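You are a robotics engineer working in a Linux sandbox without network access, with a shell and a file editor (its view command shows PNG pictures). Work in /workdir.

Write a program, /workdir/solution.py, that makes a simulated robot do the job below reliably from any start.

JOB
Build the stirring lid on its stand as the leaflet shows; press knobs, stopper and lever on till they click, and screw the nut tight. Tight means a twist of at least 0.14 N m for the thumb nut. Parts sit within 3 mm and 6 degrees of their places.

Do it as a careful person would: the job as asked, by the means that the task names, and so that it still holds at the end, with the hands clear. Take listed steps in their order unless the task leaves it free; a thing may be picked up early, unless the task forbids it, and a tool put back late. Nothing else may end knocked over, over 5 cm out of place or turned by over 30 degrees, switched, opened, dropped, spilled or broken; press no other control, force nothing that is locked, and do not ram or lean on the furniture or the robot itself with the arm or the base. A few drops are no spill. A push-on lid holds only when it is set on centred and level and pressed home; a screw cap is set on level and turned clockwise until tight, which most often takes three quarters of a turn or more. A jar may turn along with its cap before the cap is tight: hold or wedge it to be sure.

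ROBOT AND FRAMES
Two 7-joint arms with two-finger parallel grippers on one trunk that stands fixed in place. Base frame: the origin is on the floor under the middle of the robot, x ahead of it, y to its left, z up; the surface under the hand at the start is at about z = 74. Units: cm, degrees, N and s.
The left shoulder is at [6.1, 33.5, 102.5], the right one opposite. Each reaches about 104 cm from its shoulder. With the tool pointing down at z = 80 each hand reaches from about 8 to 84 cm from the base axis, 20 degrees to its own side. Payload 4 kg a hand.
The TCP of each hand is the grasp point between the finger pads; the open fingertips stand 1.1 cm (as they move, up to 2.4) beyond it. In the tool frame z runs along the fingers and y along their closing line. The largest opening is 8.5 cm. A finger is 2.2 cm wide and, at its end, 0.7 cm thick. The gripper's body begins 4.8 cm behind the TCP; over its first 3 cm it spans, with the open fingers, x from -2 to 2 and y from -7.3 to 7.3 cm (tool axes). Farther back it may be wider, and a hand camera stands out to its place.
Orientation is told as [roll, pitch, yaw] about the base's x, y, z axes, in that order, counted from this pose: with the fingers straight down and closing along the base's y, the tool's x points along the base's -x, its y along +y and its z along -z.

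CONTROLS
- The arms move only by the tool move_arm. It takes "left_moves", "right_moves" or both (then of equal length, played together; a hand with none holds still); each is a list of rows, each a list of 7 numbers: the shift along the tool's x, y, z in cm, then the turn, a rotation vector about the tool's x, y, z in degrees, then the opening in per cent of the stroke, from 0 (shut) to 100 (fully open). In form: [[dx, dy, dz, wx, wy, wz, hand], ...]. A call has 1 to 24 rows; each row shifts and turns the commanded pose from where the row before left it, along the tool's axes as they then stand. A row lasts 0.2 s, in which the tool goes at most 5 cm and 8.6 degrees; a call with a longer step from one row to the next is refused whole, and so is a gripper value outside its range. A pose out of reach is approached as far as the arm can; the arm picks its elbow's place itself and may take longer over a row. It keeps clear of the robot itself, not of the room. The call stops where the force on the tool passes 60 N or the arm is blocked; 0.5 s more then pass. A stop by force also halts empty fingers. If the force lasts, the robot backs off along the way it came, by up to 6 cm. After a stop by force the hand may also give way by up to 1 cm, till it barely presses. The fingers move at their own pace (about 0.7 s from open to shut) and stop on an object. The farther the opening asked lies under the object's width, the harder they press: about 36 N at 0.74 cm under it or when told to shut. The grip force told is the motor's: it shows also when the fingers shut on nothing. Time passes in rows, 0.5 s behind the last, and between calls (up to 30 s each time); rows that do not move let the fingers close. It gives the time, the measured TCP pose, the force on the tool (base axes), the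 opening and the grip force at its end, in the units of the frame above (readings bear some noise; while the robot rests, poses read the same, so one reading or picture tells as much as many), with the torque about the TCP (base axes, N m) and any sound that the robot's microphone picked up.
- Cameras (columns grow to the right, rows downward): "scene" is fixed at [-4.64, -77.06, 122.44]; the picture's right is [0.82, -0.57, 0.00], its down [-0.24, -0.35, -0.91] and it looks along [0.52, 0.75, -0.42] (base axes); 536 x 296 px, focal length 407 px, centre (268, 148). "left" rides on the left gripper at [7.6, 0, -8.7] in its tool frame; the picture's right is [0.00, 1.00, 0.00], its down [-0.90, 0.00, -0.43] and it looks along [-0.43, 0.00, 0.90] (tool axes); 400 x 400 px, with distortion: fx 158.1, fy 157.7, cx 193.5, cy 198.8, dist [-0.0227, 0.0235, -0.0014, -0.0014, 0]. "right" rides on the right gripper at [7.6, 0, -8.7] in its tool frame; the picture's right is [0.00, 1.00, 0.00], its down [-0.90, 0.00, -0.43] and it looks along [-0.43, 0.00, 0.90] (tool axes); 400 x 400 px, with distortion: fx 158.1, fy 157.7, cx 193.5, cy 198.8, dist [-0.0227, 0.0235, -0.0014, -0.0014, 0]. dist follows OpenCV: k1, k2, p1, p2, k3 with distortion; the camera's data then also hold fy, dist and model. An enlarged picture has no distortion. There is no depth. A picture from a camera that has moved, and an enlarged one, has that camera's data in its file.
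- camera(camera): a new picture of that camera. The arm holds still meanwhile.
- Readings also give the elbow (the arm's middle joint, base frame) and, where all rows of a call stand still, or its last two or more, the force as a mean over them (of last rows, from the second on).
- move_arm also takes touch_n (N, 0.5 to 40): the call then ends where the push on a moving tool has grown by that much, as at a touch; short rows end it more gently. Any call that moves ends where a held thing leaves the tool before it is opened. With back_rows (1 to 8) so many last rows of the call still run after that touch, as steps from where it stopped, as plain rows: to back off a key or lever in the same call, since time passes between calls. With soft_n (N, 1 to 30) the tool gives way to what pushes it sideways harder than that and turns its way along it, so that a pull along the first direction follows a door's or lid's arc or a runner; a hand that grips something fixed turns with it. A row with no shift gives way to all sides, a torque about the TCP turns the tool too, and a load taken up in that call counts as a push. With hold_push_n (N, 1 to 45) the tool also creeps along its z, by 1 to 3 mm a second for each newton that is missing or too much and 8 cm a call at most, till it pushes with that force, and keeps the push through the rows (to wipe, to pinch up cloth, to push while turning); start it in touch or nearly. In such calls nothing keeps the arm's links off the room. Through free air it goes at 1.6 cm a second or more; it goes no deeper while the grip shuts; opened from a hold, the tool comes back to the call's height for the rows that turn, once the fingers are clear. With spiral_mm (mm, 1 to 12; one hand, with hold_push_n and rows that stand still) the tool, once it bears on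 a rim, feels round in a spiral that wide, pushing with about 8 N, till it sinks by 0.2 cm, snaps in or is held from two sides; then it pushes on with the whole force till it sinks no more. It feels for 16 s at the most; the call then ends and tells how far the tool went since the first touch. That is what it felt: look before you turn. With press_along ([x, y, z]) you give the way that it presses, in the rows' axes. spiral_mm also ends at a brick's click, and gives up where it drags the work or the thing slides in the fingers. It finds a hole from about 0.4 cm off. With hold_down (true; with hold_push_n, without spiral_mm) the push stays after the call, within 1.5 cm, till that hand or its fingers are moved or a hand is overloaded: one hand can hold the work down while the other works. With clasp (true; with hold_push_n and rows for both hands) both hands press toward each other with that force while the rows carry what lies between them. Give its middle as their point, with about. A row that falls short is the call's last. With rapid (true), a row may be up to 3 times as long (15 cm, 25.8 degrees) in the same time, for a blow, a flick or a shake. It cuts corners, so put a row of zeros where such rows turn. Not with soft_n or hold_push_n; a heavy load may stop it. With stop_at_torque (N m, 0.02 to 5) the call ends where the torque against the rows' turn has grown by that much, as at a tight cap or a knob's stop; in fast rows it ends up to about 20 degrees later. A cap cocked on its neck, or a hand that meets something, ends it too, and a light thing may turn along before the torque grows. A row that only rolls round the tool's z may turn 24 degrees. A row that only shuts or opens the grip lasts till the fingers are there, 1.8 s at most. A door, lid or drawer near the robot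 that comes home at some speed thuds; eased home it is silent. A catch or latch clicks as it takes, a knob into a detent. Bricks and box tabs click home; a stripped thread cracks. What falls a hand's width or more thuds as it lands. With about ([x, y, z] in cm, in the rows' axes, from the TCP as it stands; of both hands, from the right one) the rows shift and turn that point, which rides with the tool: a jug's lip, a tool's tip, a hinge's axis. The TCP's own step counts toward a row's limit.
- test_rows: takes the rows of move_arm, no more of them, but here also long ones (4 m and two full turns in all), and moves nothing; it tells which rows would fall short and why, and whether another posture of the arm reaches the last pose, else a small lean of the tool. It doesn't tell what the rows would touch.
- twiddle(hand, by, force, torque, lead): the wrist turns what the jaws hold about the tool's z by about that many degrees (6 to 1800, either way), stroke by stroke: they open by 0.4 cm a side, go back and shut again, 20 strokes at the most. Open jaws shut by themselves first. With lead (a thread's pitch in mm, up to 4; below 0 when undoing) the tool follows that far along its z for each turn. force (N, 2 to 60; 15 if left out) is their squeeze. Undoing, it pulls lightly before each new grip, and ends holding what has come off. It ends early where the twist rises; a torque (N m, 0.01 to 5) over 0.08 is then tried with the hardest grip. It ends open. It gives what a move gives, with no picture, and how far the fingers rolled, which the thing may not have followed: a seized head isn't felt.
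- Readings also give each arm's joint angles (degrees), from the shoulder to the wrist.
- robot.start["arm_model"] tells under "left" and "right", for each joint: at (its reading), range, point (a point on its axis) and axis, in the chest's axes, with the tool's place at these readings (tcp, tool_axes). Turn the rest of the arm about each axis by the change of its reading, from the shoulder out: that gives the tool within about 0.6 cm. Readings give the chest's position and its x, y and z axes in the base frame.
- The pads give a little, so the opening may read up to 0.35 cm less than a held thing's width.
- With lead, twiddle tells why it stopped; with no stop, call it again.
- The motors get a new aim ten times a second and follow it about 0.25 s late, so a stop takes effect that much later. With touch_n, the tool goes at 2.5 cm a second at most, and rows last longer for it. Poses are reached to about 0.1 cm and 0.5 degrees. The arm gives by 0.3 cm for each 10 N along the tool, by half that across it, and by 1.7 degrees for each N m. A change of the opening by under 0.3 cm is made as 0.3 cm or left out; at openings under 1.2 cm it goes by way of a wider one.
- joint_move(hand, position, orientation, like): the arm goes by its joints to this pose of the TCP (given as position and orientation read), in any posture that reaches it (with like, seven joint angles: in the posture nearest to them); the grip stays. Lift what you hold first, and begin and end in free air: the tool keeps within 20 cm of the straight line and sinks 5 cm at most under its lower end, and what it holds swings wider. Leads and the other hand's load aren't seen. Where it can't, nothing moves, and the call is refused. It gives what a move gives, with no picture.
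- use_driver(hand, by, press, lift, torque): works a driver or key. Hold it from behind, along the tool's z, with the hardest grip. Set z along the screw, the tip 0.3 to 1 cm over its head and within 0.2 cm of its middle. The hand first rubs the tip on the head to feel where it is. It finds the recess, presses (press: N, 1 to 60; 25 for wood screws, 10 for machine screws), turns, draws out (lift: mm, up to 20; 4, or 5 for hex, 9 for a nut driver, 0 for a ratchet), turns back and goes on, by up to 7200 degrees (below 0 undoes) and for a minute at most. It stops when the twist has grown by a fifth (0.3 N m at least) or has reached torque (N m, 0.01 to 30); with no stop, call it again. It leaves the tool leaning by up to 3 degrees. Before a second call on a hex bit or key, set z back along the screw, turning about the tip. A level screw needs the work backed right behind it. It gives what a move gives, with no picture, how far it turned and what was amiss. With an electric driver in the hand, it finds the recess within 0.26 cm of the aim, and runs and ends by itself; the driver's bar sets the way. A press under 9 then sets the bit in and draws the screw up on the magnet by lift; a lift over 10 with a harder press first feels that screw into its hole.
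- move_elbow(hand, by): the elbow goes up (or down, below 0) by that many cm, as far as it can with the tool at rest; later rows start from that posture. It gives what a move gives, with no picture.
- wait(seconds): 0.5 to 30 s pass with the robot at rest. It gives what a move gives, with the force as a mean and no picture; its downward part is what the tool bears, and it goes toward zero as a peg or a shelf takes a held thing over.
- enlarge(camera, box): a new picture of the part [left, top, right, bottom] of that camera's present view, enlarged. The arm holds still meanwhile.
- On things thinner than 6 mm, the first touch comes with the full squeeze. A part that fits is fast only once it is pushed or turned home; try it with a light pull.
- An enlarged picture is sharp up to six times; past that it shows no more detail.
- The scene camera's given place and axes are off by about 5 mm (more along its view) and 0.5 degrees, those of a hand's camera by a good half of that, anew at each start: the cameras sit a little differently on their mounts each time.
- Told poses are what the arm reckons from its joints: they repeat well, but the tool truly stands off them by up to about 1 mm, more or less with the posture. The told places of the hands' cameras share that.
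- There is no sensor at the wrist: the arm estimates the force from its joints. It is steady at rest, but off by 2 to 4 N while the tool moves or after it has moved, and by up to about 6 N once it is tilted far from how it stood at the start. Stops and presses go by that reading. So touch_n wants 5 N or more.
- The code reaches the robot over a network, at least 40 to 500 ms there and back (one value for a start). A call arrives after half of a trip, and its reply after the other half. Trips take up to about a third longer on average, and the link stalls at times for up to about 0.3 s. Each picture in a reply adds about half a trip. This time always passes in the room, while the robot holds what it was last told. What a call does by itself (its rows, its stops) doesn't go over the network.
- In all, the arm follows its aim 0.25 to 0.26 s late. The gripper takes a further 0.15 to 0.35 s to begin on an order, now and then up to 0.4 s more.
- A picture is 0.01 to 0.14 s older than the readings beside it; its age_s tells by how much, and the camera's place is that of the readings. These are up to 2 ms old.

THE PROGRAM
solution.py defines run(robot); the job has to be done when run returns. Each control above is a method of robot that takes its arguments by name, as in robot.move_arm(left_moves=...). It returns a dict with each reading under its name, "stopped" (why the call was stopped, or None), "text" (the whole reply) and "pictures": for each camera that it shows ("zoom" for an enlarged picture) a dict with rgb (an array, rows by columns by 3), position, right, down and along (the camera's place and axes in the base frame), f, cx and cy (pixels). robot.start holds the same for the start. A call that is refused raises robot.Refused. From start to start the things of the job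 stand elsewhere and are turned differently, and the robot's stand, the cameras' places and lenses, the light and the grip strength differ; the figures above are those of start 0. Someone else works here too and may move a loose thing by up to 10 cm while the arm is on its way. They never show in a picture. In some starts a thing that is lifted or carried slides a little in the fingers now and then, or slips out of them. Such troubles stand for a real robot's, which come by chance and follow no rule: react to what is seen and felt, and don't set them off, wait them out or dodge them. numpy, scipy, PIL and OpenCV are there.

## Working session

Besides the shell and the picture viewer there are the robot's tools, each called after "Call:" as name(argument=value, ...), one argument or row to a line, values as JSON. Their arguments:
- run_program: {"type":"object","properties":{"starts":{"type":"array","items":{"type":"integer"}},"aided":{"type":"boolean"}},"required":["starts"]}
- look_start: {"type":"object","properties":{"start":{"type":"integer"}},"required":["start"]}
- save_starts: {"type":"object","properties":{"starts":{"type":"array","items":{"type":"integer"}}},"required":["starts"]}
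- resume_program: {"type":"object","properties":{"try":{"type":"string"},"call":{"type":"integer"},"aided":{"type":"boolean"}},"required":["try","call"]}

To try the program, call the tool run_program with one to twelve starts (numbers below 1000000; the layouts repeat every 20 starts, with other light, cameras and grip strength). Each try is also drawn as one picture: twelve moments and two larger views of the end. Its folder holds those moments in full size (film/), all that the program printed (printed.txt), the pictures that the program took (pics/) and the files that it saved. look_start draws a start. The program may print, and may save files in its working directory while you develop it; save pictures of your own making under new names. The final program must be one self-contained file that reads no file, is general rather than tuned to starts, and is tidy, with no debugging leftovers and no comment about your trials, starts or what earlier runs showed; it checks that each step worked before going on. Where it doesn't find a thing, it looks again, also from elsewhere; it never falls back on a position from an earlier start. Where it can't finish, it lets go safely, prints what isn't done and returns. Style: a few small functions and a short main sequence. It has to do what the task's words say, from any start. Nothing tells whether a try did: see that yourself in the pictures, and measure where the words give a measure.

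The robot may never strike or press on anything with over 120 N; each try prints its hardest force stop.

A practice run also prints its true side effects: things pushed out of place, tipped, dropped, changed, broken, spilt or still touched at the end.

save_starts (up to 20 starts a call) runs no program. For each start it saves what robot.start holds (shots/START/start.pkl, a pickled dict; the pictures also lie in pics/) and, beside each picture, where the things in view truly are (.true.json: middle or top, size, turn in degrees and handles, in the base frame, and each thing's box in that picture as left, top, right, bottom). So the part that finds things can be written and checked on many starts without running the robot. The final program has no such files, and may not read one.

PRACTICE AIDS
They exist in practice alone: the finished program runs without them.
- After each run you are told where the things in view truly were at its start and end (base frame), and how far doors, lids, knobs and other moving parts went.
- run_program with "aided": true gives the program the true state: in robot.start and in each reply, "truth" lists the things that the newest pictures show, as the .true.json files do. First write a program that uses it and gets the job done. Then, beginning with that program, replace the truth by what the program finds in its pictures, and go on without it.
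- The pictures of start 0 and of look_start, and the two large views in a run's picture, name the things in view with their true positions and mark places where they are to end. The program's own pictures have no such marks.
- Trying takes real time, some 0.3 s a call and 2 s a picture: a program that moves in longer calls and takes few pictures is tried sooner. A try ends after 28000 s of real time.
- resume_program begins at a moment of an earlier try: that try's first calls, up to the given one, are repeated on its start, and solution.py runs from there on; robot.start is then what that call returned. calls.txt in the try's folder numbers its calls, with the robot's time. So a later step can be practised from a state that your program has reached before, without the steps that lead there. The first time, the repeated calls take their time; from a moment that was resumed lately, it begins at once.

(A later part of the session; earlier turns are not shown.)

```bash
cd /workdir; cat dev.py ev.py show.py pics.py pano.py ed.py truths.py t8.py; ls runs
```

```text
"""development helpers (not part of the solution)"""
import glob,json,pickle,time,os,sys,types
import numpy as np,cv2
def load():
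    src=''.join(open(f).read() for f in sorted(glob.glob('/workdir/src/*.py')))
    open('/tmp/core_%d.py'%os.getpid(),'w').write(src)
    m=types.ModuleType('core');exec(compile(src,'/tmp/core_%d.py'%os.getpid(),'exec'),m.__dict__);return m
class Tap:
    """logs every call; keeps what is needed to rebuild the views"""
    def __init__(s,robot,n0=0):
        s._r=robot;s.start=robot.start;s.Refused=robot.Refused;s.n=n0;s.tag='';s.log=open('calls.log','w');s.more=open('more.log','w');s.meta=[];s.last=dict(robot.start)
    def __getattr__(s,name):
        def f(**kw):
            t=time.time();s.n+=1
            short={k:(v if not k.endswith('moves') else (len(v),np.round(np.sum(v,0)[:6],2).tolist(),round(v[-1][6],1))) for k,v in kw.items()}
            short=' '.join(f'{k[0] if k.endswith("moves") else k}={v}' for k,v in short.items() if k not in('position','orientation','like')).replace(', ',',')
            try: r=getattr(s._r,name)(**kw)
            except s.Refused as e:
                print(s.n,s.tag,name,short,'REFUSED',e,file=s.log,flush=True);raise
            s.last.update(r)
            side=kw.get('hand') or kw.get('camera') or ('left' if 'left_moves' in kw else 'right')
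            if name in('enlarge','camera'):
                s.meta.append(dict(n=s.n,tag=s.tag,side=side,read={k:v for k,v in s.last.items() if k.startswith(side+'_')},truth=r.get('truth')))
                print(s.n,s.tag,name,short,'%.1fs'%(time.time()-t),file=s.log,flush=True)
            else:
                extra=[l for l in r['text'].split('\n') if not l.startswith(('left_','right_','time','chest','stopped')) and 'joints allow' not in l]
                print(s.n,s.tag,name,short,'->',*[str(r.get(side+'_'+k)).replace(', ',',') for k in('position','orientation','force','gripper_width')],r['stopped'] or '',*extra,file=s.log,flush=True)
                print(s.n,r.get('time'),'%.1fs'%(time.time()-t),*[r.get(side+'_'+k) for k in('moment','grasp_force','joint angles')],file=s.more,flush=True)
            return r
        return f
    def save(s):
        pickle.dump(s.meta,open('meta.pkl','wb'))
class FakeArm:
    def __init__(s,side): s.side=side;s.mount=np.eye(4);s.skew=np.eye(4);s.balance=np.ones(3)
def views(C,run,arms=None):
    """rebuilds the views of a run: list of views with .tag and .n"""
    arms=arms or {k:FakeArm(k) for k in('left','right')};out=[]
    M=pickle.load(open(run+'/meta.pkl','rb'))
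    F=sorted(glob.glob(run+'/pics/*_zoom.json'),key=lambda f:int(os.path.basename(f).split('_')[0]))[-len(M):]
    for m,f in zip(M,F):
        f=[f]
        if m['side']=='scene': continue
        p=json.load(open(f[0]));p['rgb']=cv2.imread(f[0][:-4]+'png')[...,::-1].copy()
        a=arms[m['side']];r=m['read'];T=np.eye(4)
        T[:3,:3]=C.Rotation.from_euler('xyz',r[a.side+'_orientation'],degrees=True).as_matrix()
        a.told=C.placed(T@C.DOWN,r[a.side+'_position']);a.width=r[a.side+'_gripper_width']
        v=C.View(p,a);v.tag=m['tag'];v.n=m['n'];v.truth=m.get('truth');out.append(v)
    return out,arms
def truth(s):
    th={}
    for c in ['scene','left','right']:
        for t in json.load(open(f'/workdir/shots/{s%20}/pics/000_{c}.true.json'))['things']: th[t['name'],tuple(t['centre'])]=t
    return list(th.values())
def sheet(ims,cols,name='a',scale=1.0):
    ims=list(ims)
    while len(ims)%cols: ims.append(np.zeros_like(ims[0]))
    im=np.vstack([np.hstack(ims[i:i+cols]) for i in range(0,len(ims),cols)])
    if scale!=1: im=cv2.resize(im,None,fx=scale,fy=scale,interpolation=cv2.INTER_AREA)
    cv2.imwrite(f'/workdir/v/{name}.png',im[...,::-1] if im.ndim==3 else im)
def overlay(C,view,items,zoom=2,crop=None,allEdges=False,gamma=1.0):
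    """items: (shape,pose[,colour]); crop=(world point, radius cm) -> 400x400 tile"""
    if crop is None: x0,y0,size=0,0,view.rgb.shape[1];out=size*zoom
    else:
        c=view.project(np.array(crop[0],float));r=crop[1]*view.scale(np.array(crop[0],float));x0,y0,size=c[0]-r,c[1]-r,2*r;out=200*zoom
    k=out/size
    im=cv2.warpAffine(view.rgb,np.array([[k,0,-x0*k],[0,k,-y0*k]]),(out,out),flags=cv2.INTER_CUBIC)
    if gamma!=1: im=(255*(im/255.)**gamma).astype('u1')
    for it in items:
        shape,pose=it[:2];col=it[2] if len(it)>2 else (255,0,255)
        eye=C.apply(C.inverse(pose),view.camera[:3,3])
        if allEdges:
            f=(shape.faces*C.unit(shape.points-eye)[:,None]).sum(2)<0
            i=np.flatnonzero((f[:,0]!=f[:,1])|(f.all(1)&((shape.faces[:,0]*shape.faces[:,1]).sum(1)<.85)))
            i=i[shape.entries(eye,shape.points[i]).min(1)>.998]
        else: i=shape.outline(eye)[0]
        for p in (view.project(C.apply(pose,shape.points[i]))-[x0,y0])*k:
            if abs(p).max()<1e4: cv2.circle(im,(int(p[0]*8),int(p[1]*8)),7,col,-1,cv2.LINE_AA,3)
    return im
def rectify(C,view,pose,xs,ys,res=40,grid=True):
    """the picture seen on the plane z=0 of pose"""
    u,v=np.meshgrid(np.arange(xs[0],xs[1],1/res),np.arange(ys[1],ys[0],-1/res))
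    im=cv2.remap(view.rgb,view.project(C.apply(pose,np.stack([u,v,0*u],-1))).astype('f4'),None,cv2.INTER_CUBIC)
    if grid:
        for x in range(int(np.ceil(xs[0])),int(xs[1])+1):
            for y in range(int(np.ceil(ys[0])),int(ys[1])+1):
                cv2.circle(im,(int(round((x-xs[0])*res)),int(round((ys[1]-y)*res))),1+(x%5==0 and y%5==0),(255,0,255),-1)
    return im
def bundle(C,make,p0,instances,arms=(),spans=(.4,.25,.15,.08,.06),psig=.3,spacing=.15,verbose=True,creases=True,sheen=0):
    """make(p)->pieces; instances: [pose,views,spread]; refines p, poses and the arms' mounts"""
    p=np.array(p0,float);n=len(p);ni=len(instances)
    x=np.r_[p,np.zeros(6*ni),np.concatenate([C.difference(np.eye(4),a.mount) for a in arms]) if arms else []]
    x0=np.r_[p,np.zeros(6*ni+6*len(arms))]
    sig=np.r_[np.full(n,1.)*psig,np.concatenate([i[2] for i in instances]),np.tile([.25,.25,.4,.3,.3,.3],len(arms))]
    base=[i[0].copy() for i in instances]
    def state(x):
        for k,a in enumerate(arms): a.mount=C.stepped(np.eye(4),x[n+6*ni+6*k:][:6])
        return [C.stepped(C.placed(np.eye(4),b[:3,3]),x[n+6*k:][:6])@C.placed(b,[0,0,0]) for k,b in enumerate(base)]
    from scipy.spatial import cKDTree
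    for span in spans:
        pieces=make(x[:n]);S=C.Shape(pieces,spacing,creases,sheen)
        counts=np.maximum(np.round(np.linalg.norm(np.vstack([q.edges for q in pieces])[:,1],axis=1)/spacing),1).astype(int)*(np.repeat(S.colours,[len(q.edges) for q in pieces])!='')
        al=np.concatenate([(np.arange(c)+.5)/max(c,1) for c in counts]);ei=np.repeat(np.arange(len(counts)),counts)
        def pts(p):
            e=np.vstack([q.edges for q in make(p)])[ei];return e[:,0]+al[:,None]*e[:,1]
        P0=S.points;dP=np.array([(pts(x[:n]+.01*w)-P0)/.01 for w in np.eye(n)]).reshape(n,len(P0),3);pl=x[:n].copy();tree=cKDTree(P0)
        poses=state(x);obs=[]
        for k,i in enumerate(instances):
            for v in i[1]:
                q,pix,nor,st=C.find_edges(S,poses[k],v,span,i[3](v) if len(i)>3 else ())
                if len(q): obs.append((k,v,tree.query(q)[1],pix,nor,st*min(1,60/len(q)),np.full(len(q),max(.6*span*v.scale(poses[k][:3,3]),1))))
        def res(x):
            poses=state(x);P=P0+np.tensordot(x[:n]-pl,dP,1)
            return np.concatenate([((v.project(C.apply(poses[k],P[i]))-pix)*nor).sum(1) for k,v,i,pix,nor,_,_ in obs])
        w=np.concatenate([o[5] for o in obs]);tol=np.concatenate([o[6] for o in obs])
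        x=x0+C.settle(lambda s:res(x0+s),w,tol,x-x0,sig)
    r=res(x)
    for i,T in zip(instances,state(x)): i[0]=T
    if verbose: print('inliers %.2f rms %.2f'%(np.average(abs(r)<1.5*tol,weights=w),np.sqrt(np.average(np.minimum(r*r,4),weights=w))),'p',np.round(x[:n],3).tolist())
    return x[:n]
RUNS={0:'008_start0',**{s:f'009_start{s}' for s in(1,2,4,7,11,13,14,16)}}
def getrun(C,s):
    V,arms=views(C,'/workdir/runs/'+RUNS[s])
    if os.path.exists('/workdir/mounts.pkl'):
        M=pickle.load(open('/workdir/mounts.pkl','rb'))
        for k,a in arms.items():
            if (s,k) in M: a.mount,a.balance=M[s,k]
    return V,arms
NAMES={'clamp knob':'KNOB','vent stopper':'STOPPER','spout shutter':'SHUTTER','short spring':'SHORT_SPRING','thumb lever':'LEVER','shaft seal':'SEAL','long spring':'LONG_SPRING','link frame':'LINK','thrust washer':'WASHER','drive bar':'BAR','thumb nut':'NUT','pouring lid':'LID','stirring paddle':'PADDLE'}
def kinds(C): return {k.name:k for k in C.FIXTURES+C.PLAINEST_FIRST}
def fakebench(C,s=0):
    st=pickle.load(open(f'/workdir/shots/{s%20}/start.pkl','rb'))
    return C.Bench(types.SimpleNamespace(start=st))
def loadpano(C,run):
    D=pickle.load(open(run+'/pano.pkl','rb'));b=fakebench(C,int(run.split('start')[-1]));A={a.side:a for a in b.arms};V=[]
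    for k,a in A.items(): a.mount,a.balance=D['arms'][k]
    for rgb,told,f,c,tool,w,side in D['views']:
        v=C.View(dict(rgb=rgb,right=told[:3,0],down=told[:3,1],along=told[:3,2],position=told[:3,3],f=f,cx=c[0],cy=c[1]),A[side]);v.told_tool,v.width=tool,w;V.append(v)
    b.things=[C.Thing(kinds(C)[n],p) for n,p in D['things']];b.table=b.one(C.STAND).pose[2,3]
    return b,V
"""ev.py run [seat [maxlines]] : troubles per seat, or the notes of one seat"""
import sys,re,glob,collections
for run in sorted(glob.glob('/workdir/runs/'+sys.argv[1]+'*')):
    cur=-1;out=[];T=collections.OrderedDict();n='0'
    for l in open(run+'/calls.log'):
        l=l.rstrip();w=l.split()
        if l.startswith('====='): cur=int(w[1])
        if w[0].isdigit(): n=w[0]
        if len(sys.argv)>2:
            if cur==int(sys.argv[2]) and not w[0].isdigit(): out.append(n+' '+l.strip()[:170])
        elif 'TROUBLE' in l: T.setdefault((cur,' '.join(w[2:])[:70]),[]).append(n)
    print(run[14:],'last seat',cur,l[:20],*['\n   %d %s @%s'%(*k,','.join(v[:4])) for k,v in T.items()])
    print(*out[:int(sys.argv[3]) if len(sys.argv)>3 else 40],sep='\n',end='\n' if out else '')
"""show.py run [first seat [last seat]] : condensed call log"""
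import sys,re,glob
run=glob.glob('/workdir/runs/'+sys.argv[1]+'*')[-1];a=int(sys.argv[2]) if len(sys.argv)>2 else -1;b=int(sys.argv[3]) if len(sys.argv)>3 else (a if a>=0 else 99)
cur=-1
for l in open(run+'/calls.log'):
    l=l.rstrip()
    if l.startswith('====='): cur=int(l.split()[1])
    if not a<=cur<=b: continue
    w=l.split()
    if w[0].isdigit():
        if w[2]=='enlarge' or (w[1] in('travel','survey','examine','search') and l.endswith(' ')==False and re.search(r'\] [\d.]+$',l)): continue
        l=re.sub(r'move_arm ([lr])=\((\d+),\[.*?\],([\d.]+)\)',r'\1\2',l)
    print(l[:330])
"""pics.py run tagregex [size cols first last] : contact sheet of a run's pictures"""
import dev,numpy as np,cv2,glob,os,pickle,sys,re
run=sorted(glob.glob('/workdir/runs/'+sys.argv[1]+'*'))[-1];a=sys.argv[2:]+[None]*5
size,cols,lo,hi=[int(x or d) for x,d in zip(a[1:5],(250,6,0,99999))]
M=pickle.load(open(run+'/meta.pkl','rb'))
F=sorted(glob.glob(run+'/pics/*_zoom.png'),key=lambda f:int(os.path.basename(f).split('_')[0]))[-len(M):]
ims=[]
for f,m in zip(F,M):
    if re.search(a[0],m['tag']) and lo<=m['n']<=hi:
        im=cv2.resize(cv2.imread(f)[...,::-1].copy(),(size,size),interpolation=cv2.INTER_AREA);cv2.putText(im,'%d %s'%(m['n'],m['tag']),(3,15),0,.45,(255,0,255),1);ims.append(im)
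print(len(ims));dev.sheet(ims[-36:],min(cols,len(ims)))
"""helpers: rebuild the bench and the panoramas of a run"""
import dev,numpy as np,pickle,cv2,types,glob
def bench(C,run,state=0):
    run=glob.glob('/workdir/runs/'+run)[0];D=pickle.load(open(f'{run}/state_{state}.pkl','rb'));K=dev.kinds(C)
    st=pickle.load(open('/workdir/shots/0/start.pkl','rb'));st={**st,**D['readings'],**D['model']}
    b=C.Bench(types.SimpleNamespace(start=st));b.table=D['table'];b.unseen=0.
    for a,d in zip(b.arms,D['arms']): vars(a).update(d)
    for n,d in D['things']: t=C.Thing(K[n]);vars(t).update(d);b.things.append(t)
    V,arms=dev.views(C,run)
    for a in b.arms: vars(arms[a.side]).update(mount=a.mount,skew=a.skew,balance=a.balance)
    return b,V
def panos(C,V,lo=0,hi=1e9):
    out=[];V=[v for v in V if lo<=v.n<=hi];i=0
    while i+6<=len(V):
        G=V[i:i+6]
        if G[-1].n-G[0].n==5 and all(np.allclose(g.told_tool,G[0].told_tool,atol=.06) for g in G):
            whole,focal,centre=np.zeros((800,1160,3),np.uint8),495.,np.array([580.,600.])
            for g in G:
                z=focal/g.focal;cv2.warpAffine(g.rgb,np.column_stack([z*np.eye(2),centre-z*g.centre]),whole.shape[1::-1],whole,borderMode=cv2.BORDER_TRANSPARENT)
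            g.arm.told,g.arm.width=g.told_tool,g.width
            v=C.View(dict(rgb=whole,right=g.told[:3,0],down=g.told[:3,1],along=g.told[:3,2],position=g.told[:3,3],f=focal,cx=centre[0],cy=centre[1]),g.arm);v.n=g.n;v.truth=g.truth;out.append(v);i+=6
        else: i+=1
    return out
def draw(C,v,things):
    im=v.rgb.copy()
    for t in things:
        if t.pose is None: continue
        i=t.shape.outline(C.apply(C.inverse(t.pose),v.camera[:3,3]))[0]
        for p in v.project(C.apply(t.pose,t.shape.points[i])):
            if abs(p).max()<1e4: cv2.circle(im,(int(p[0]*8),int(p[1]*8)),8,(255,0,255),-1,cv2.LINE_AA,3)
    return im
def loadpan(C,f):
    D=pickle.load(open(f,'rb'));s=int(f[:-4].split('start')[-1]);b=dev.fakebench(C,s);A={a.side:a for a in b.arms};V=[]
    for k,a in A.items(): a.mount,a.skew,a.balance=D['arms'][k]
    for rgb,told,fo,c,tool,w,side in D['views']:
        v=C.View(dict(rgb=rgb,right=told[:3,0],down=told[:3,1],along=told[:3,2],position=told[:3,3],f=fo,cx=c[0],cy=c[1]),A[side]);v.told_tool,v.width=tool,w;V.append(v)
    b.things=[C.Thing(C.STAND,D['stand'])]+[C.Thing(C.LEAFLET,D['leaflet'])]*(D['leaflet'] is not None);b.table=D['stand'][2,3]
    return b,V,s
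import os;os.chdir('/workdir')
def sub(f,a,b):
    import glob
    f=glob.glob(f'src/{f}_*.py')[0] if len(f)==1 else f
    s=open(f).read();assert s.count(a)==1,(f,a,s.count(a));open(f,'w').write(s.replace(a,b))
import json,glob,sys
for s in range(20):
    th={}
    L=[]
    for c in ['scene','left','right']:
        for t in json.load(open(f'shots/{s}/pics/000_{c}.true.json'))['things']:
            k=(t['name'],tuple(t['centre']))
            if k not in th: th[k]=t
    print('START',s,len(th))
    for k in sorted(th):
        t=th[k]; print('  ',t['name'],t['centre'],t['size'],t['yaw'],t['tilt'],t['foot_top_z'],{a:b for a,b in t.items() if a not in('name','centre','size','yaw','tilt','foot_top_z','box')} or '')
import dev,pano,numpy as np,glob,cv2,time
C=dev.load();np.set_printoptions(precision=2,suppress=True)
f0=C.fit;sh=[]
def f(*a,**k): o=f0(*a,**k);sh.append(round(o[1],2));return o
C.fit=f
for fn in sorted(glob.glob('pan/*.pkl')):
    b,V,s=pano.loadpan(C,fn);S=b.one(C.STAND).pose;keep=b.things;out=[];t=time.time()
    for K,W,sk in((C.STAND,V[:1],180),(C.STAND,V[2:3],180),(C.LARGE_BOARD,V[:2],45),(C.SMALL_BOARD,V[2:],45)):
        b.things=[] if K is C.STAND else list(keep);sh.clear()
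        ok=C.find_fixture(b,K,W,sk);out.append('%s %.1f %s'%((b.things[-1].pose-S)[:2,3],C.heading(b.things[-1].pose[:3,0]),sorted(sh)[-1]) if ok else 'NONE %s'%sh)
    print(fn[4:-4].ljust(12),*out,'%.1fs'%(time.time()-t),sep=' | ')
002_start1
003_start0
004_start0
005_start0
006_start0
007_start0
008_start0
009_start1
009_start11
009_start13
009_start14
009_start16
009_start2
009_start4
009_start7
010_start7
011_start0
012_start0
013_start0
013_start12
013_start15
013_start2
013_start9
014_start0
015_start0
016_start0
017_start0
018_start0
019_start1
019_start11
019_start14
019_start2
019_start3
019_start7
```

```bash
cd /workdir; python3 ev.py 019; python3 ev.py 019_start3 1 60; python3 show.py 019_start3 1 1 | head -60
```

```text
019_start1 last seat 0 cpu 293 
   0 the paddle is not to be seen @248,408,819,979
019_start11 last seat 15 cpu 239 
   1 the fingers met something beside the lid @152,165 
   9 the lever does not click @650 
   15 the robot refused a move: it found no way there; nothing moved @916
019_start14 last seat 5 cpu 173 
   2 the robot refused a move: it found no way there; nothing moved @183 
   5 the robot refused a move: it found no way there; nothing moved @416,433,450,467
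019_start2 last seat 0 cpu 260 
   0 the paddle is not to be seen @337,477,727,867
019_start3 last seat 2 cpu 81 
   2 the knob does not click @228,263,305,349
019_start7 last seat 3 cpu 257 
   1 the fingers met something beside the lid @511,536
019_start3 last seat 2 cpu 81
123 ===== 1 lid
133 recognise lid 0.41 [39.01 23.86 76.58] t0.0 y71.2 ERR [ 3.41  2.76 -0.02] true t0 y-174
133 plan_move l 0.3 w2.2 pick(0.3 tilt 0 yaw 161 o3.4) place(0.0 tilt 0 yaw -0 o3.4) end tilt 0
138 fit lid 0.38 [39.02 23.85 76.58] t0.0 y71.1 moved [ 0.01 -0.01  0.  ] ERR [ 3.42  2.75 -0.02] true t0 y-174
140 lower 0.08
143 fit lid 0.36 [38.99 23.81 80.01] t0.3 y70.9 moved [-0.   -0.04 -0.01] ERR [3.39 2.71 0.01] true t0 y-175
148 fit stand 0.91 [47.81  2.76 78.42] t0.0 y-90.0 moved [-0.02 -0.04  0.  ]
149 fit lid 0.32 [47.8   1.43 92.39] t0.0 y-90.0 moved [ 0.   -0.02  0.  ] ERR [-2.5  -3.77 -0.01] true t0 y24
151 fit stand 0.87 [47.81  2.76 78.42] t0.0 y-90.0 moved [-0. -0. -0.]
152 fit lid 0.29 [47.82  1.29 90.41] t0.1 y-90.0 moved [-0.01  0.01 -0.01] ERR [-2.48 -3.71  0.01] true t0 y24
154 lower 0.02
156 lower 0.04
159 fit stand 0.84 [47.85  2.76 78.42] t0.0 y-89.9 moved [0.04 0.   0.  ]
160 fit lid 0.35 [47.98  1.41 82.85] t0.0 y-87.8 moved [0.13 0.06 0.  ] ERR [-2.42 -3.69 -0.05] true t0 y24
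160 STATE 2 call 160 cpu 49
===== 1 lid
   recognise lid 0.41 [39.01 23.86 76.58] t0.0 y71.2 ERR [ 3.41  2.76 -0.02] true t0 y-174
   plan_move l 0.3 w2.2 pick(0.3 tilt 0 yaw 161 o3.4) place(0.0 tilt 0 yaw -0 o3.4) end tilt 0
134 close_on l1 -> [42.86,14.66,89.79] [0.1,0.1,30.0] [-0.4,0.1,-0.5] 3.4
   fit lid 0.38 [39.02 23.85 76.58] t0.0 y71.1 moved [ 0.01 -0.01  0.  ] ERR [ 3.42  2.75 -0.02] true t0 y-174
139 close_on l2 -> [38.13,21.39,81.35] [0.1,0.4,161.1] [0.1,0.2,-0.2] 3.4
140 close_on l11 touch_n=6.0 -> [38.12,21.36,78.98] [0.4,-0.2,161.1] [-0.7,0.5,-0.2] 3.4
   lower 0.08
141 close_on l1 -> [38.13,21.35,79.0] [0.4,-0.2,161.1] [-0.4,0.6,-0.3] 2.04
142 take l5 -> [38.1,21.36,82.45] [0.4,-0.1,161.0] [0.3,0.3,-2.4] 2.04
   fit lid 0.36 [38.99 23.81 80.01] t0.3 y70.9 moved [-0.   -0.04 -0.01] ERR [3.39 2.71 0.01] true t0 y-175
   fit stand 0.91 [47.81  2.76 78.42] t0.0 y-90.0 moved [-0.02 -0.04  0.  ]
   fit lid 0.32 [47.8   1.43 92.39] t0.0 y-90.0 moved [ 0.   -0.02  0.  ] ERR [-2.5  -3.77 -0.01] true t0 y24
150 insert l2 -> [47.86,3.94,92.84] [0.1,0.0,0.1] [-1.0,-0.2,-1.1] 2.04
   fit stand 0.87 [47.81  2.76 78.42] t0.0 y-90.0 moved [-0. -0. -0.]
   fit lid 0.29 [47.82  1.29 90.41] t0.1 y-90.0 moved [-0.01  0.01 -0.01] ERR [-2.48 -3.71  0.01] true t0 y24
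153 insert l2 -> [47.8,4.0,92.55] [0.1,0.1,0.1] [-0.9,-0.7,-1.0] 2.04
154 insert l9 touch_n=6.0 -> [47.95,3.99,91.49] [0.1,0.1,0.1] [0.0,0.1,-0.8] 2.04
   lower 0.02
155 insert l24 touch_n=6.0 -> [47.98,3.99,87.9] [0.2,0.1,0.1] [-0.2,0.7,-1.5] 2.04
156 insert l19 touch_n=6.0 -> [47.93,4.05,85.31] [0.2,-0.1,0.1] [-0.7,-1.3,1.0] 2.04
   lower 0.04
157 let_go l1 -> [47.9,4.06,85.21] [0.3,0.0,0.1] [-0.6,-0.9,0.7] 3.4
158 let_go l5 -> [47.92,4.08,89.23] [0.2,-0.1,0.1] [-1.1,-0.1,-1.4] 3.4
   fit stand 0.84 [47.85  2.76 78.42] t0.0 y-89.9 moved [0.04 0.   0.  ]
   fit lid 0.35 [47.98  1.41 82.85] t0.0 y-87.8 moved [0.13 0.06 0.  ] ERR [-2.42 -3.69 -0.05] true t0 y24
STATE 2 call 160 cpu 49
```

View /workdir/v/leaf.png

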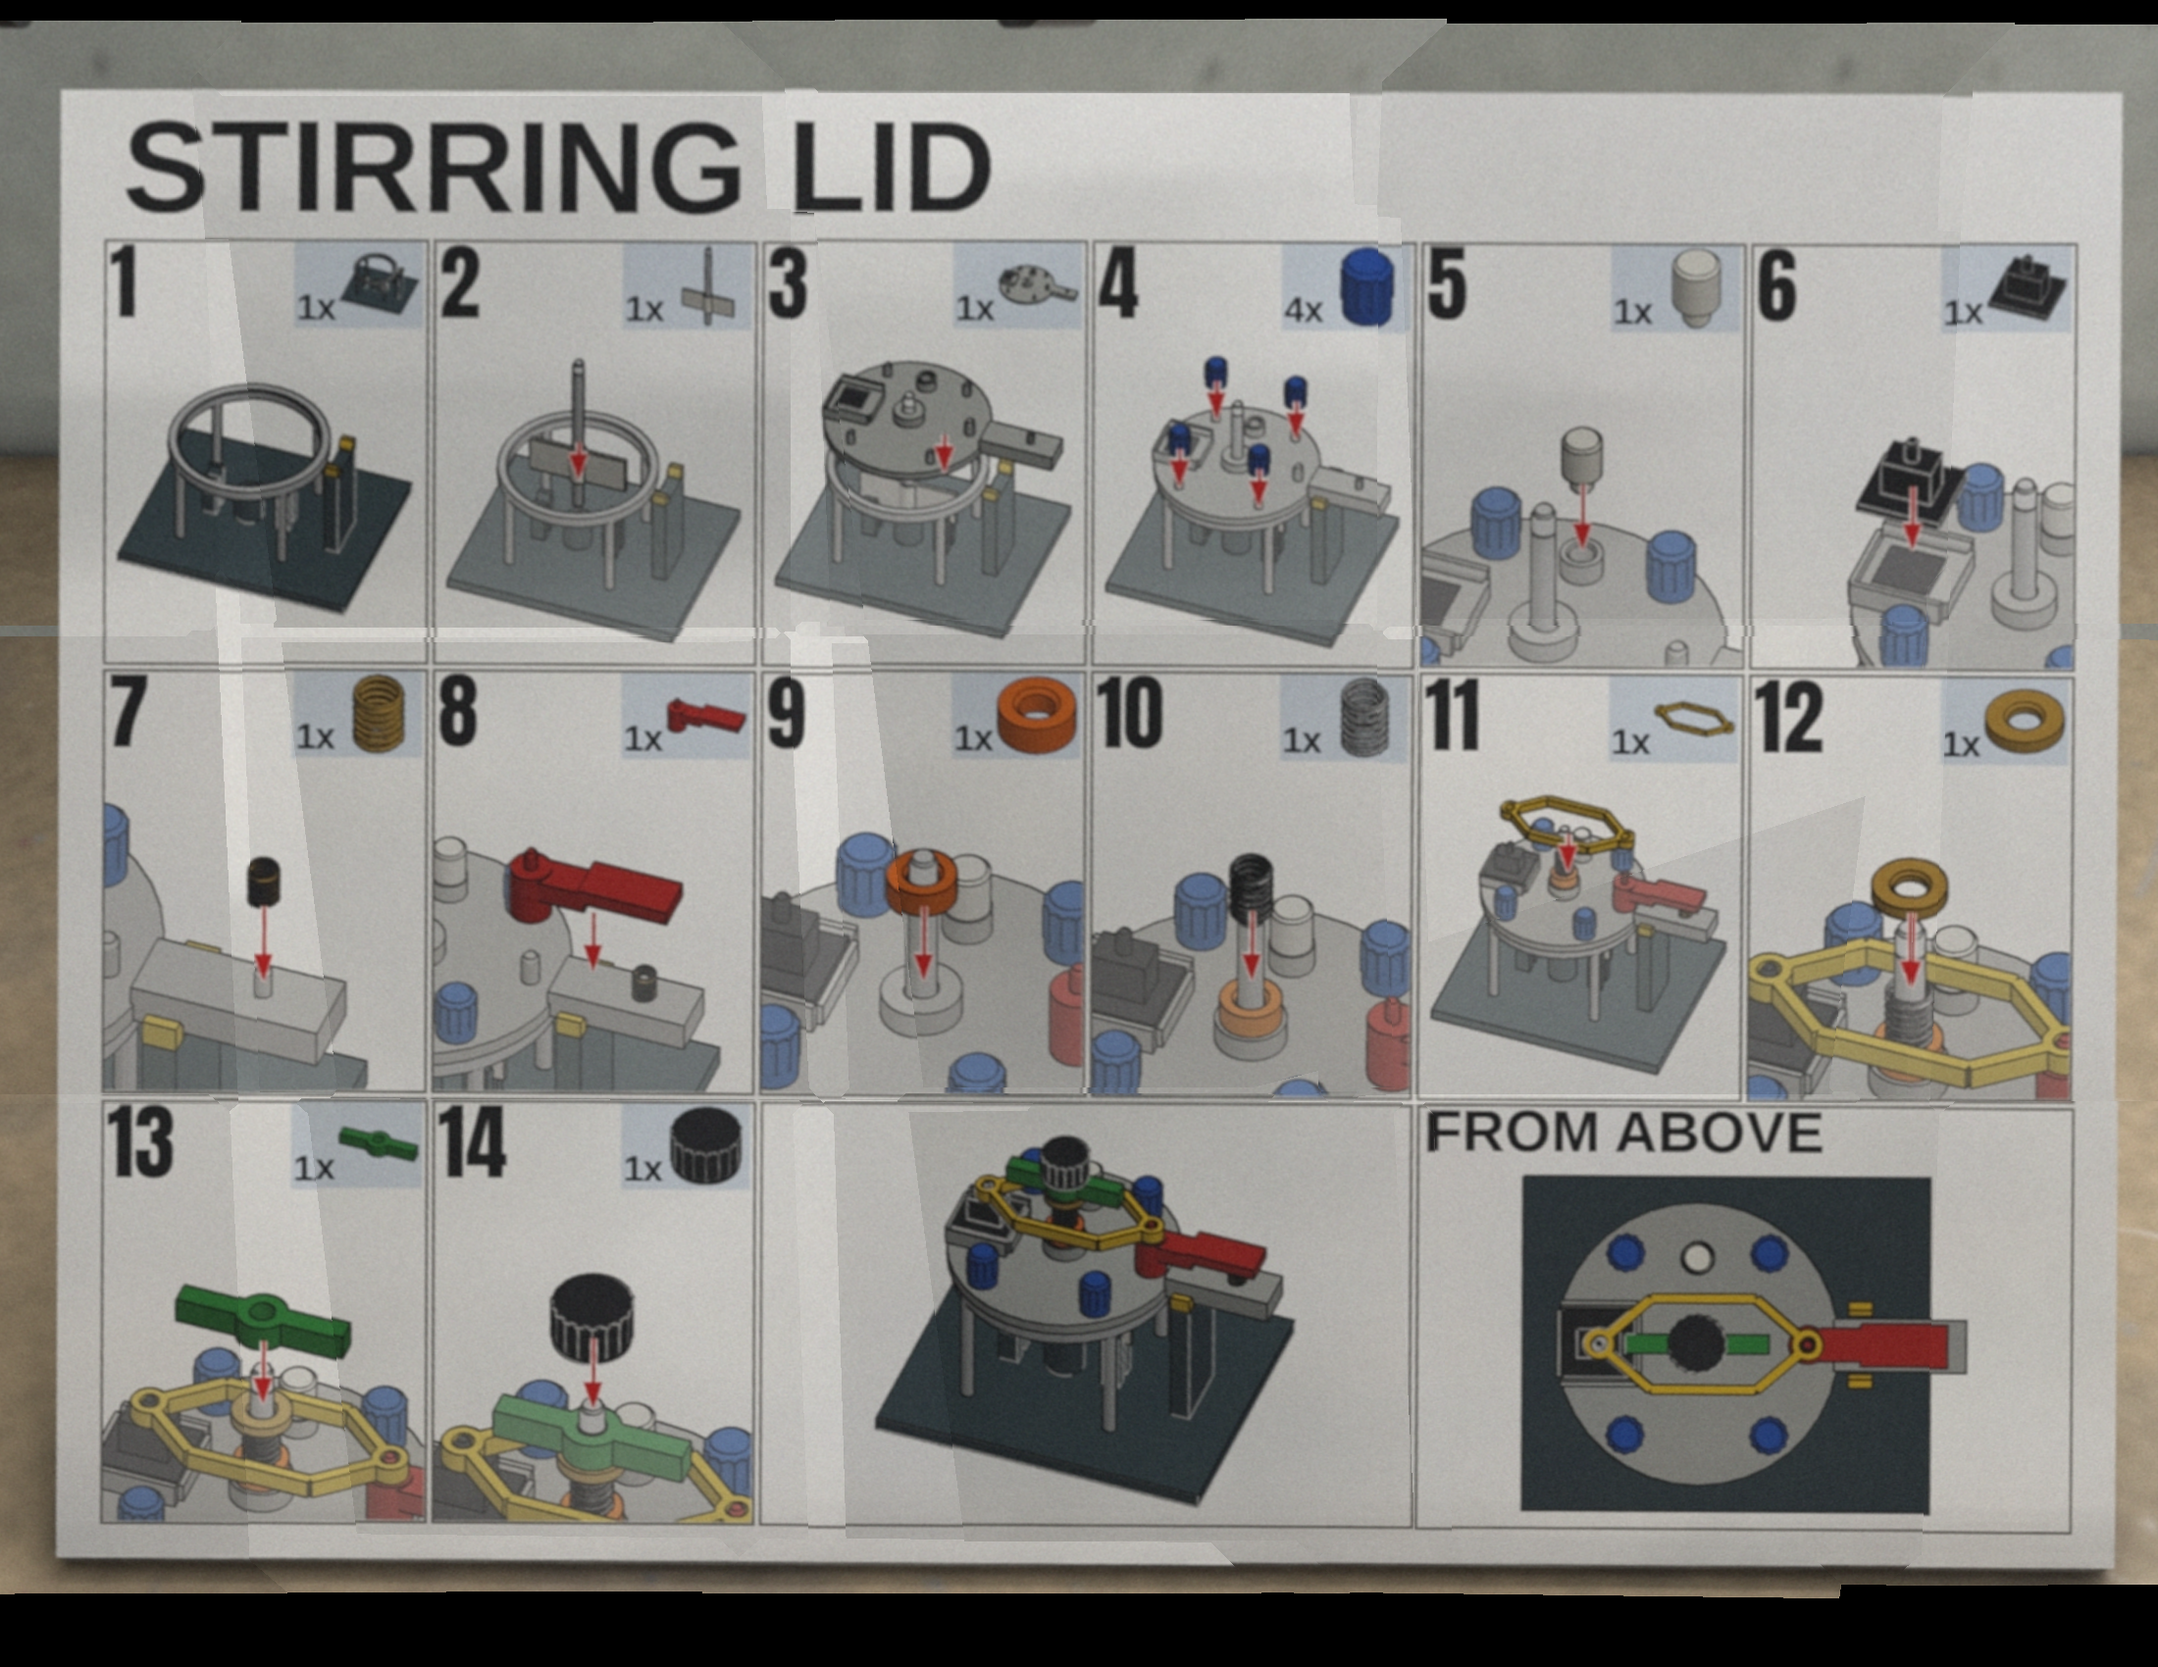

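```bash
cd /workdir; python3 ev.py 019_start3 -1 60 | grep -i -E "lid|paddle"; python3 show.py 019_start11 1 1 | head -24;  python3 show.py 019_start11 9 9 | head -44
```

```text
93 recognise lid 0.45 [38.46 23.99 76.58] t0.0 y81.7 ERR [ 2.86  2.89 -0.02] true t0 y-174
93 recognise paddle 0.57 [50.14 24.65 82.01] t0.2 y92.7 ERR [-0.16 -0.05  0.11] true t0 y-87
===== 1 lid
   recognise lid 0.69 [41.74 33.79 76.57] t0.1 y-85.8 ERR [ 0.04 -0.01 -0.03] true t0 y-86
   plan_move l 0.1 w2.2 pick(0.1 tilt 0 yaw 4 o3.4) place(0.0 tilt 0 yaw -0 o3.4) end tilt 0
147 close_on l1 -> [46.14,24.53,89.8] [-0.4,0.1,30.3] [-2.5,1.7,-0.1] 3.4
   fit lid 0.86 [41.76 33.77 76.57] t0.1 y-85.8 moved [ 0.03 -0.02  0.  ] ERR [ 0.06 -0.03 -0.03] true t0 y-86
150 close_on l2 -> [41.6,36.41,81.41] [-0.1,0.0,4.3] [-1.2,0.1,0.7] 3.4
151 close_on l12 touch_n=6.0 -> [41.63,36.43,79.33] [-0.1,0.0,4.4] [-2.0,-0.1,0.2] 3.4 stopped in row 12 (left hand): the force on the tool changed by as much as was asked; the commanded pose now lies on the row's line, as far along as the tool got
   lower 0.43
152 close_on l2 -> [41.56,36.34,82.89] [-0.1,-0.1,4.4] [-2.1,1.1,-2.0] 3.4
   TROUBLE close_on the fingers met something beside the lid
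   recognise lid 0.68 [41.73 33.84 76.58] t0.0 y-85.7 ERR [ 0.03  0.04 -0.02] true t0 y-86
   plan_move l 0.1 w2.2 pick(0.1 tilt 0 yaw 4 o3.4) place(0.0 tilt 0 yaw -0 o3.4) end tilt 0
160 close_on l1 -> [46.15,24.43,89.81] [-0.2,0.3,29.7] [-1.7,1.0,0.0] 3.4
   fit lid 0.86 [41.77 33.84 76.58] t0.0 y-85.7 moved [ 0.04  0.   -0.  ] ERR [ 0.07  0.04 -0.02] true t0 y-86
163 close_on l2 -> [41.59,36.52,81.43] [0.0,-0.1,4.2] [-1.0,0.9,1.1] 3.4
164 close_on l12 touch_n=6.0 -> [41.59,36.52,79.43] [0.1,-0.1,4.8] [-2.5,0.3,2.5] 3.4 stopped in row 12 (left hand): the force on the tool changed by as much as was asked; the commanded pose now lies on the row's line, as far along as the tool got
   lower 0.52
165 close_on l2 -> [41.59,36.44,82.92] [0.1,0.0,4.2] [-1.5,0.6,0.3] 3.4
   TROUBLE close_on the fingers met something beside the lid
   recognise lid 0.68 [41.73 33.84 76.59] t0.0 y-85.7 ERR [ 0.03  0.04 -0.01] true t0 y-86
   plan_move l 0.1 w2.2 pick(0.1 tilt 0 yaw 4 o3.4) place(0.0 tilt 0 yaw -0 o3.4) end tilt 0
173 close_on l1 -> [46.11,24.5,89.8] [-0.2,-0.4,29.9] [-2.1,0.9,0.0] 3.4
   fit lid 0.87 [41.74 33.82 76.59] t0.0 y-85.7 moved [ 0.   -0.02 -0.  ] ERR [ 0.04  0.02 -0.01] true t0 y-86
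176 close_on l2 -> [41.51,36.43,81.46] [-0.3,0.0,4.7] [-2.6,0.5,0.0] 3.4
===== 9 lever
   recognise lever 0.90 [ 57.46 -20.95  76.74] t0.0 y-89.9 ERR [0.06 0.05 0.04] true t0 y-90
   plan_move r 0.9 w1.6 pick(0.2 tilt 0 yaw 90 o2.8) place(0.2 tilt 0 yaw 89 o2.8) end tilt 0
630 close_on r1 -> [51.84,-24.88,85.64] [0.1,0.1,119.7] [-0.9,0.5,-0.1] 2.8
   fit lever 0.92 [ 57.45 -20.94  76.74] t0.0 y-90.0 moved [-0.01  0.    0.  ] ERR [0.05 0.06 0.04] true t0 y-90
634 close_on r2 -> [57.43,-18.29,80.97] [-0.1,0.0,89.6] [0.4,0.2,-0.1] 2.85
635 close_on r11 touch_n=6.0 -> [57.42,-18.3,78.45] [-0.1,0.0,90.1] [0.1,0.0,-1.2] 2.8
   lower -0.03
636 close_on r1 -> [57.43,-18.3,78.48] [-0.1,-0.1,90.1] [0.0,0.0,-1.0] 1.6
637 take r5 -> [57.49,-18.28,82.01] [-0.1,-0.1,90.1] [-1.7,0.4,-0.9] 1.6
   fit lever 0.86 [ 57.49 -20.94  80.26] t0.2 y-89.8 moved [-0.01 -0.02 -0.01] ERR [-0.01 -0.04  0.06] true t0 y-90
   fit lid 0.81 [53.    6.42 82.92] t0.0 y-90.8 moved [-0.04 -0.02  0.  ] ERR [-0.    0.02  0.02] true t0 y-91
   fit lever 0.85 [52.98  2.02 87.91] t0.3 y-90.8 moved [ 0.02 -0.    0.  ] ERR [-0.02  0.02  0.01] true t0 y-91
642 insert r2 -> [52.98,4.57,87.91] [0.2,0.1,89.1] [-2.3,-0.3,-1.9] 1.6
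   fit lid 0.70 [53.01  6.44 82.92] t0.0 y-90.8 moved [0.01 0.01 0.  ] ERR [0.01 0.04 0.02] true t0 y-91
   fit lever 0.80 [52.95  1.9  86.17] t0.2 y-90.8 moved [-0. -0. -0.] ERR [0.05 0.   0.07] true t0 y-91
645 insert r2 -> [53.03,4.68,87.56] [-0.2,0.3,89.1] [-2.7,1.2,-0.8] 1.6
646 insert r9 touch_n=6.0 -> [52.96,4.72,86.37] [0.2,0.1,89.1] [-0.3,0.6,-1.4] 1.6
   lower -0.09
647 insert r4 touch_n=6.0 -> [52.98,4.72,86.21] [0.1,0.0,89.1] [-0.9,0.7,1.0] 1.6
   lower 0.15
648 insert r3 hold_push_n=22.0 press_along=[-0.000210805638733766,-0.001235587766623762,0.9999992144416183] -> [52.98,4.71,86.18] [-0.1,-0.1,89.1] [-5.1,-2.5,19.9] 1.6
649 insert r3 hold_push_n=32.0 press_along=[0.0015257278263694181,0.002259449031431005,0.9999962835154311] -> [52.99,4.85,85.34] [-0.2,-0.2,89.1] [-6.5,-2.7,21.5] 1.6
650 insert r3 hold_push_n=42.0 press_along=[0.0032666524981167775,0.004009138062635704,0.9999866278073178] -> [52.99,4.9,85.21] [-0.2,-0.2,89.1] [-10.8,-6.7,39.8] 1.6
   TROUBLE insert the lever does not click
651 put_away r10 -> [52.88,4.65,86.3] [0.0,-0.2,89.1] [-1.4,0.5,-0.5] 1.6
653 put_away r14 touch_n=6.0 -> [38.2,15.41,77.07] [0.1,-0.2,119.3] [-1.2,0.2,-1.6] 1.6
   lower -0.06
654 let_go r1 -> [38.19,15.42,77.08] [0.0,-0.2,119.3] [-1.1,0.3,-1.5] 2.8
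655 let_go r6 -> [38.24,15.44,81.12] [0.0,-0.2,119.3] [-1.1,0.9,-1.9] 2.8
   recognise lever 0.87 [40.2  11.89 74.86] t20.3 y-60.4 ERR [ 0.   -0.01  0.06] true t20 y-60
   plan_move l 2.0 w1.6 pick(0.1 tilt 5 yaw -60 o2.8) place(1.5 tilt 15 yaw -91 o2.8) end tilt 0
669 close_on l1 -> [41.38,-1.09,82.6] [0.0,15.1,-44.7] [-0.5,-0.3,0.9] 2.8
   fit lever 0.95 [40.18 11.9  74.86] t20.3 y-60.4 moved [-0.02  0.01 -0.  ] ERR [-0.02 -0.    0.06] true t20 y-60
674 close_on l2 -> [39.04,13.85,79.94] [-0.1,5.5,-60.5] [-1.3,-0.5,0.9] 2.8
675 close_on l11 touch_n=6.0 -> [39.02,13.87,77.48] [-0.4,5.3,-60.1] [-0.6,-1.3,0.6] 2.8
   lower 0.00
676 close_on l1 -> [39.02,13.88,77.47] [-0.4,5.3,-60.1] [-0.6,-1.1,0.6] 1.6
677 take l5 -> [39.05,13.91,80.97] [-0.4,5.3,-60.1] [0.0,-2.0,-2.2] 1.6
   fit lever 0.87 [40.17 11.9  78.36] t20.1 y-60.3 moved [-0.01 -0.   -0.  ] ERR [-0.03 -0.   -0.04] true t20 y-60
   fit lid 0.83 [52.9   6.28 82.92] t0.0 y-90.6 moved [-0.11 -0.16 -0.  ] ERR [ 0.   -0.02  0.02] true t0 y-91
   fit lever 0.85 [52.96  1.96 88.05] t0.2 y-90.8 moved [ 0.06 -0.01  0.02] ERR [ 0.06 -0.04 -0.05] true t1 y-90
684 insert l2 -> [52.86,4.93,87.77] [-0.6,-14.9,-90.6] [-0.8,0.2,-0.8] 1.6
   fit lid 0.84 [52.86  6.26 82.92] t0.0 y-91.2 moved [-0.04 -0.02 -0.  ] ERR [-0.04 -0.04  0.02] true t0 y-91
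```

```bash
cd /workdir; python3 ev.py 019_start7 3 50; python3 ev.py 019_start7 0 30; python3 ev.py 019_start7 1 12
```

```text
019_start7 last seat 3 cpu 257
648 ===== 3 knob
657 recognise knob 0.68 [ 53.29 -32.75  74.73] t90.0 y-145.2 ERR [-0.01 -0.05  0.03] true t90 y-55
657 hole_shows 0.02
659 hole_shows 0.09
668 recognise knob 0.72 [ 53.29 -32.77  74.73] t90.0 y-146.5 ERR [-0.01 -0.07  0.03] true t90 y-55
668 hole_shows 0.02
670 hole_shows 0.09
679 recognise knob 0.71 [ 53.3  -32.76  74.73] t90.0 y-146.0 ERR [-0.   -0.06  0.03] true t90 y-55
679 hole_shows 0.02
683 hole_shows 0.10
692 recognise knob 0.71 [ 53.3  -32.78  74.73] t90.0 y-146.3 ERR [ 0.   -0.08  0.03] true t90 y-55
692 hole_shows 0.02
694 hole_shows 0.09
703 recognise knob 0.71 [ 53.29 -32.75  74.73] t90.0 y-145.4 ERR [-0.01 -0.05  0.03] true t90 y-55
703 hole_shows 0.02
707 hole_shows 0.10
707 cpu 257
019_start7 last seat 3 cpu 257
93 ===== 0 paddle
107 recognise paddle 0.00 [ 50.27 -28.04  79.41] t0.0 y6.0 ERR [  0.87 -51.74  -2.49] true t0 y-96
107 recognise paddle 0.00 [ 26.   -24.02  82.24] t0.0 y90.0 ERR [-23.4  -47.72   0.34] true t0 y-96
107 recognise paddle 0.00 [ 26.57 -32.08  83.12] t0.0 y90.0 ERR [-22.83 -55.78   1.22] true t0 y-96
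107 recognise paddle 0.00 [43.55 -2.86 79.22] t0.0 y138.0 ERR [ -5.85 -26.56  -2.68] true t0 y-96
107 recognise paddle 0.00 [ 23.23 -17.49  76.58] t0.0 y90.0 ERR [-26.17 -41.19  -5.32] true t0 y-96
107 recognise paddle 0.00 [26.03  3.04 81.77] t0.0 y90.0 ERR [-23.37 -20.66  -0.13] true t0 y-96
107 recognise paddle 0.00 [ 37.69 -36.89  82.09] t0.0 y0.0 ERR [-11.71 -60.59   0.19] true t0 y-96
107 recognise paddle 0.00 [26.39 -6.64 82.66] t0.0 y84.0 ERR [-23.01 -30.34   0.76] true t0 y-96
123 recognise paddle 0.00 [ 49.13 -26.78  81.86] t0.0 y30.0 ERR [ -0.27 -50.48  -0.04] true t0 y-96
123 recognise paddle 0.00 [ 24.16 -47.03  78.04] t0.0 y96.0 ERR [-25.24 -70.73  -3.86] true t0 y-96
123 recognise paddle 0.00 [ 25.23 -35.97  80.71] t0.0 y90.0 ERR [-24.17 -59.67  -1.19] true t0 y-96
123 recognise paddle 0.00 [ 25.96 -29.61  82.15] t0.0 y90.0 ERR [-23.44 -53.31   0.25] true t0 y-96
123 recognise paddle 0.00 [42.96 -7.27 82.35] t0.0 y0.0 ERR [ -6.44 -30.97   0.45] true t0 y-96
123 recognise paddle 0.00 [ 28.79 -11.7   87.64] t0.0 y84.0 ERR [-20.61 -35.4    5.74] true t0 y-96
123 recognise paddle 0.00 [ 48.11 -55.67  80.63] t0.0 y168.0 ERR [ -1.29 -79.37  -1.27] true t0 y-96
123 recognise paddle 0.00 [ 34.1  -51.71  80.25] t0.0 y138.0 ERR [-15.3  -75.41  -1.65] true t0 y-96
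140 recognise paddle -0.02 [59.38 62.64 82.25] t94.8 y-155.8 ERR [ 9.98 38.94  0.35] true t0 y-96
140 recognise paddle 0.00 [34.23 24.26 77.44] t96.9 y136.6 ERR [-15.17   0.56  -4.46] true t0 y-96
140 recognise paddle 0.12 [44.58 -5.21 76.62] t9.4 y-0.2 ERR [ -4.82 -28.91  -5.28] true t0 y-96
140 recognise paddle 0.00 [26.   -3.58 81.9 ] t0.0 y90.0 ERR [-23.4  -27.28  -0.  ] true t0 y-96
140 recognise paddle 0.00 [23.64  3.19 76.86] t0.0 y90.0 ERR [-25.76 -20.51  -5.04] true t0 y-96
140 recognise paddle 0.00 [50.83  7.23 77.93] t0.0 y78.0 ERR [  1.43 -16.47  -3.97] true t0 y-96
140 recognise paddle 0.00 [27.19 30.84 84.04] t0.0 y90.0 ERR [-22.21   7.14   2.14] true t0 y-96
154 recognise paddle -0.02 [35.84 25.16 77.12] t95.1 y46.5 ERR [-13.56   1.46  -4.78] true t0 y-96
154 recognise paddle 0.02 [31.98 22.15 80.21] t8.4 y-68.6 ERR [-17.42  -1.55  -1.69] true t0 y-96
154 recognise paddle 0.00 [49.99 63.57 80.53] t0.0 y0.0 ERR [ 0.59 39.87 -1.37] true t0 y-96
154 recognise paddle 0.01 [63.88 61.83 83.35] t88.6 y93.7 ERR [14.48 38.13  1.45] true t0 y-96
154 recognise paddle 0.05 [28.68 64.3  80.69] t0.0 y26.1 ERR [-20.72  40.6   -1.21] true t0 y-96
154 recognise paddle -0.02 [57.62 64.37 82.98] t91.6 y-136.5 ERR [ 8.22 40.67  1.08] true t0 y-96
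019_start7 last seat 3 cpu 257
489 ===== 1 lid
500 recognise lid 0.70 [35.15 26.16 76.62] t0.2 y99.6 ERR [-0.05 -0.04  0.02] true t0 y100
500 plan_move r 0.6 w2.2 pick(0.1 tilt 0 yaw 10 o3.4) place(0.4 tilt 0 yaw -180 o3.4) end tilt 0
508 fit lid 0.83 [35.12 26.18 76.62] t0.2 y99.8 moved [-0.03  0.03 -0.  ] ERR [-0.08 -0.02  0.02] true t0 y100
510 lower 0.24
511 TROUBLE close_on the fingers met something beside the lid
525 recognise lid 0.70 [35.19 26.02 76.62] t0.1 y99.4 ERR [-0.01  0.02  0.02] true t0 y99
525 plan_move r 0.5 w2.2 pick(0.1 tilt 0 yaw 9 o3.4) place(0.3 tilt 0 yaw -180 o3.4) end tilt 0
533 fit lid 0.84 [35.15 26.08 76.62] t0.1 y99.6 moved [-0.04  0.05 -0.  ] ERR [-0.05  0.08  0.02] true t0 y99
535 lower 0.39
536 TROUBLE close_on the fingers met something beside the lid
550 recognise lid 0.69 [35.17 26.03 76.6 ] t0.1 y99.4 ERR [-0.03  0.03  0.  ] true t0 y99
```

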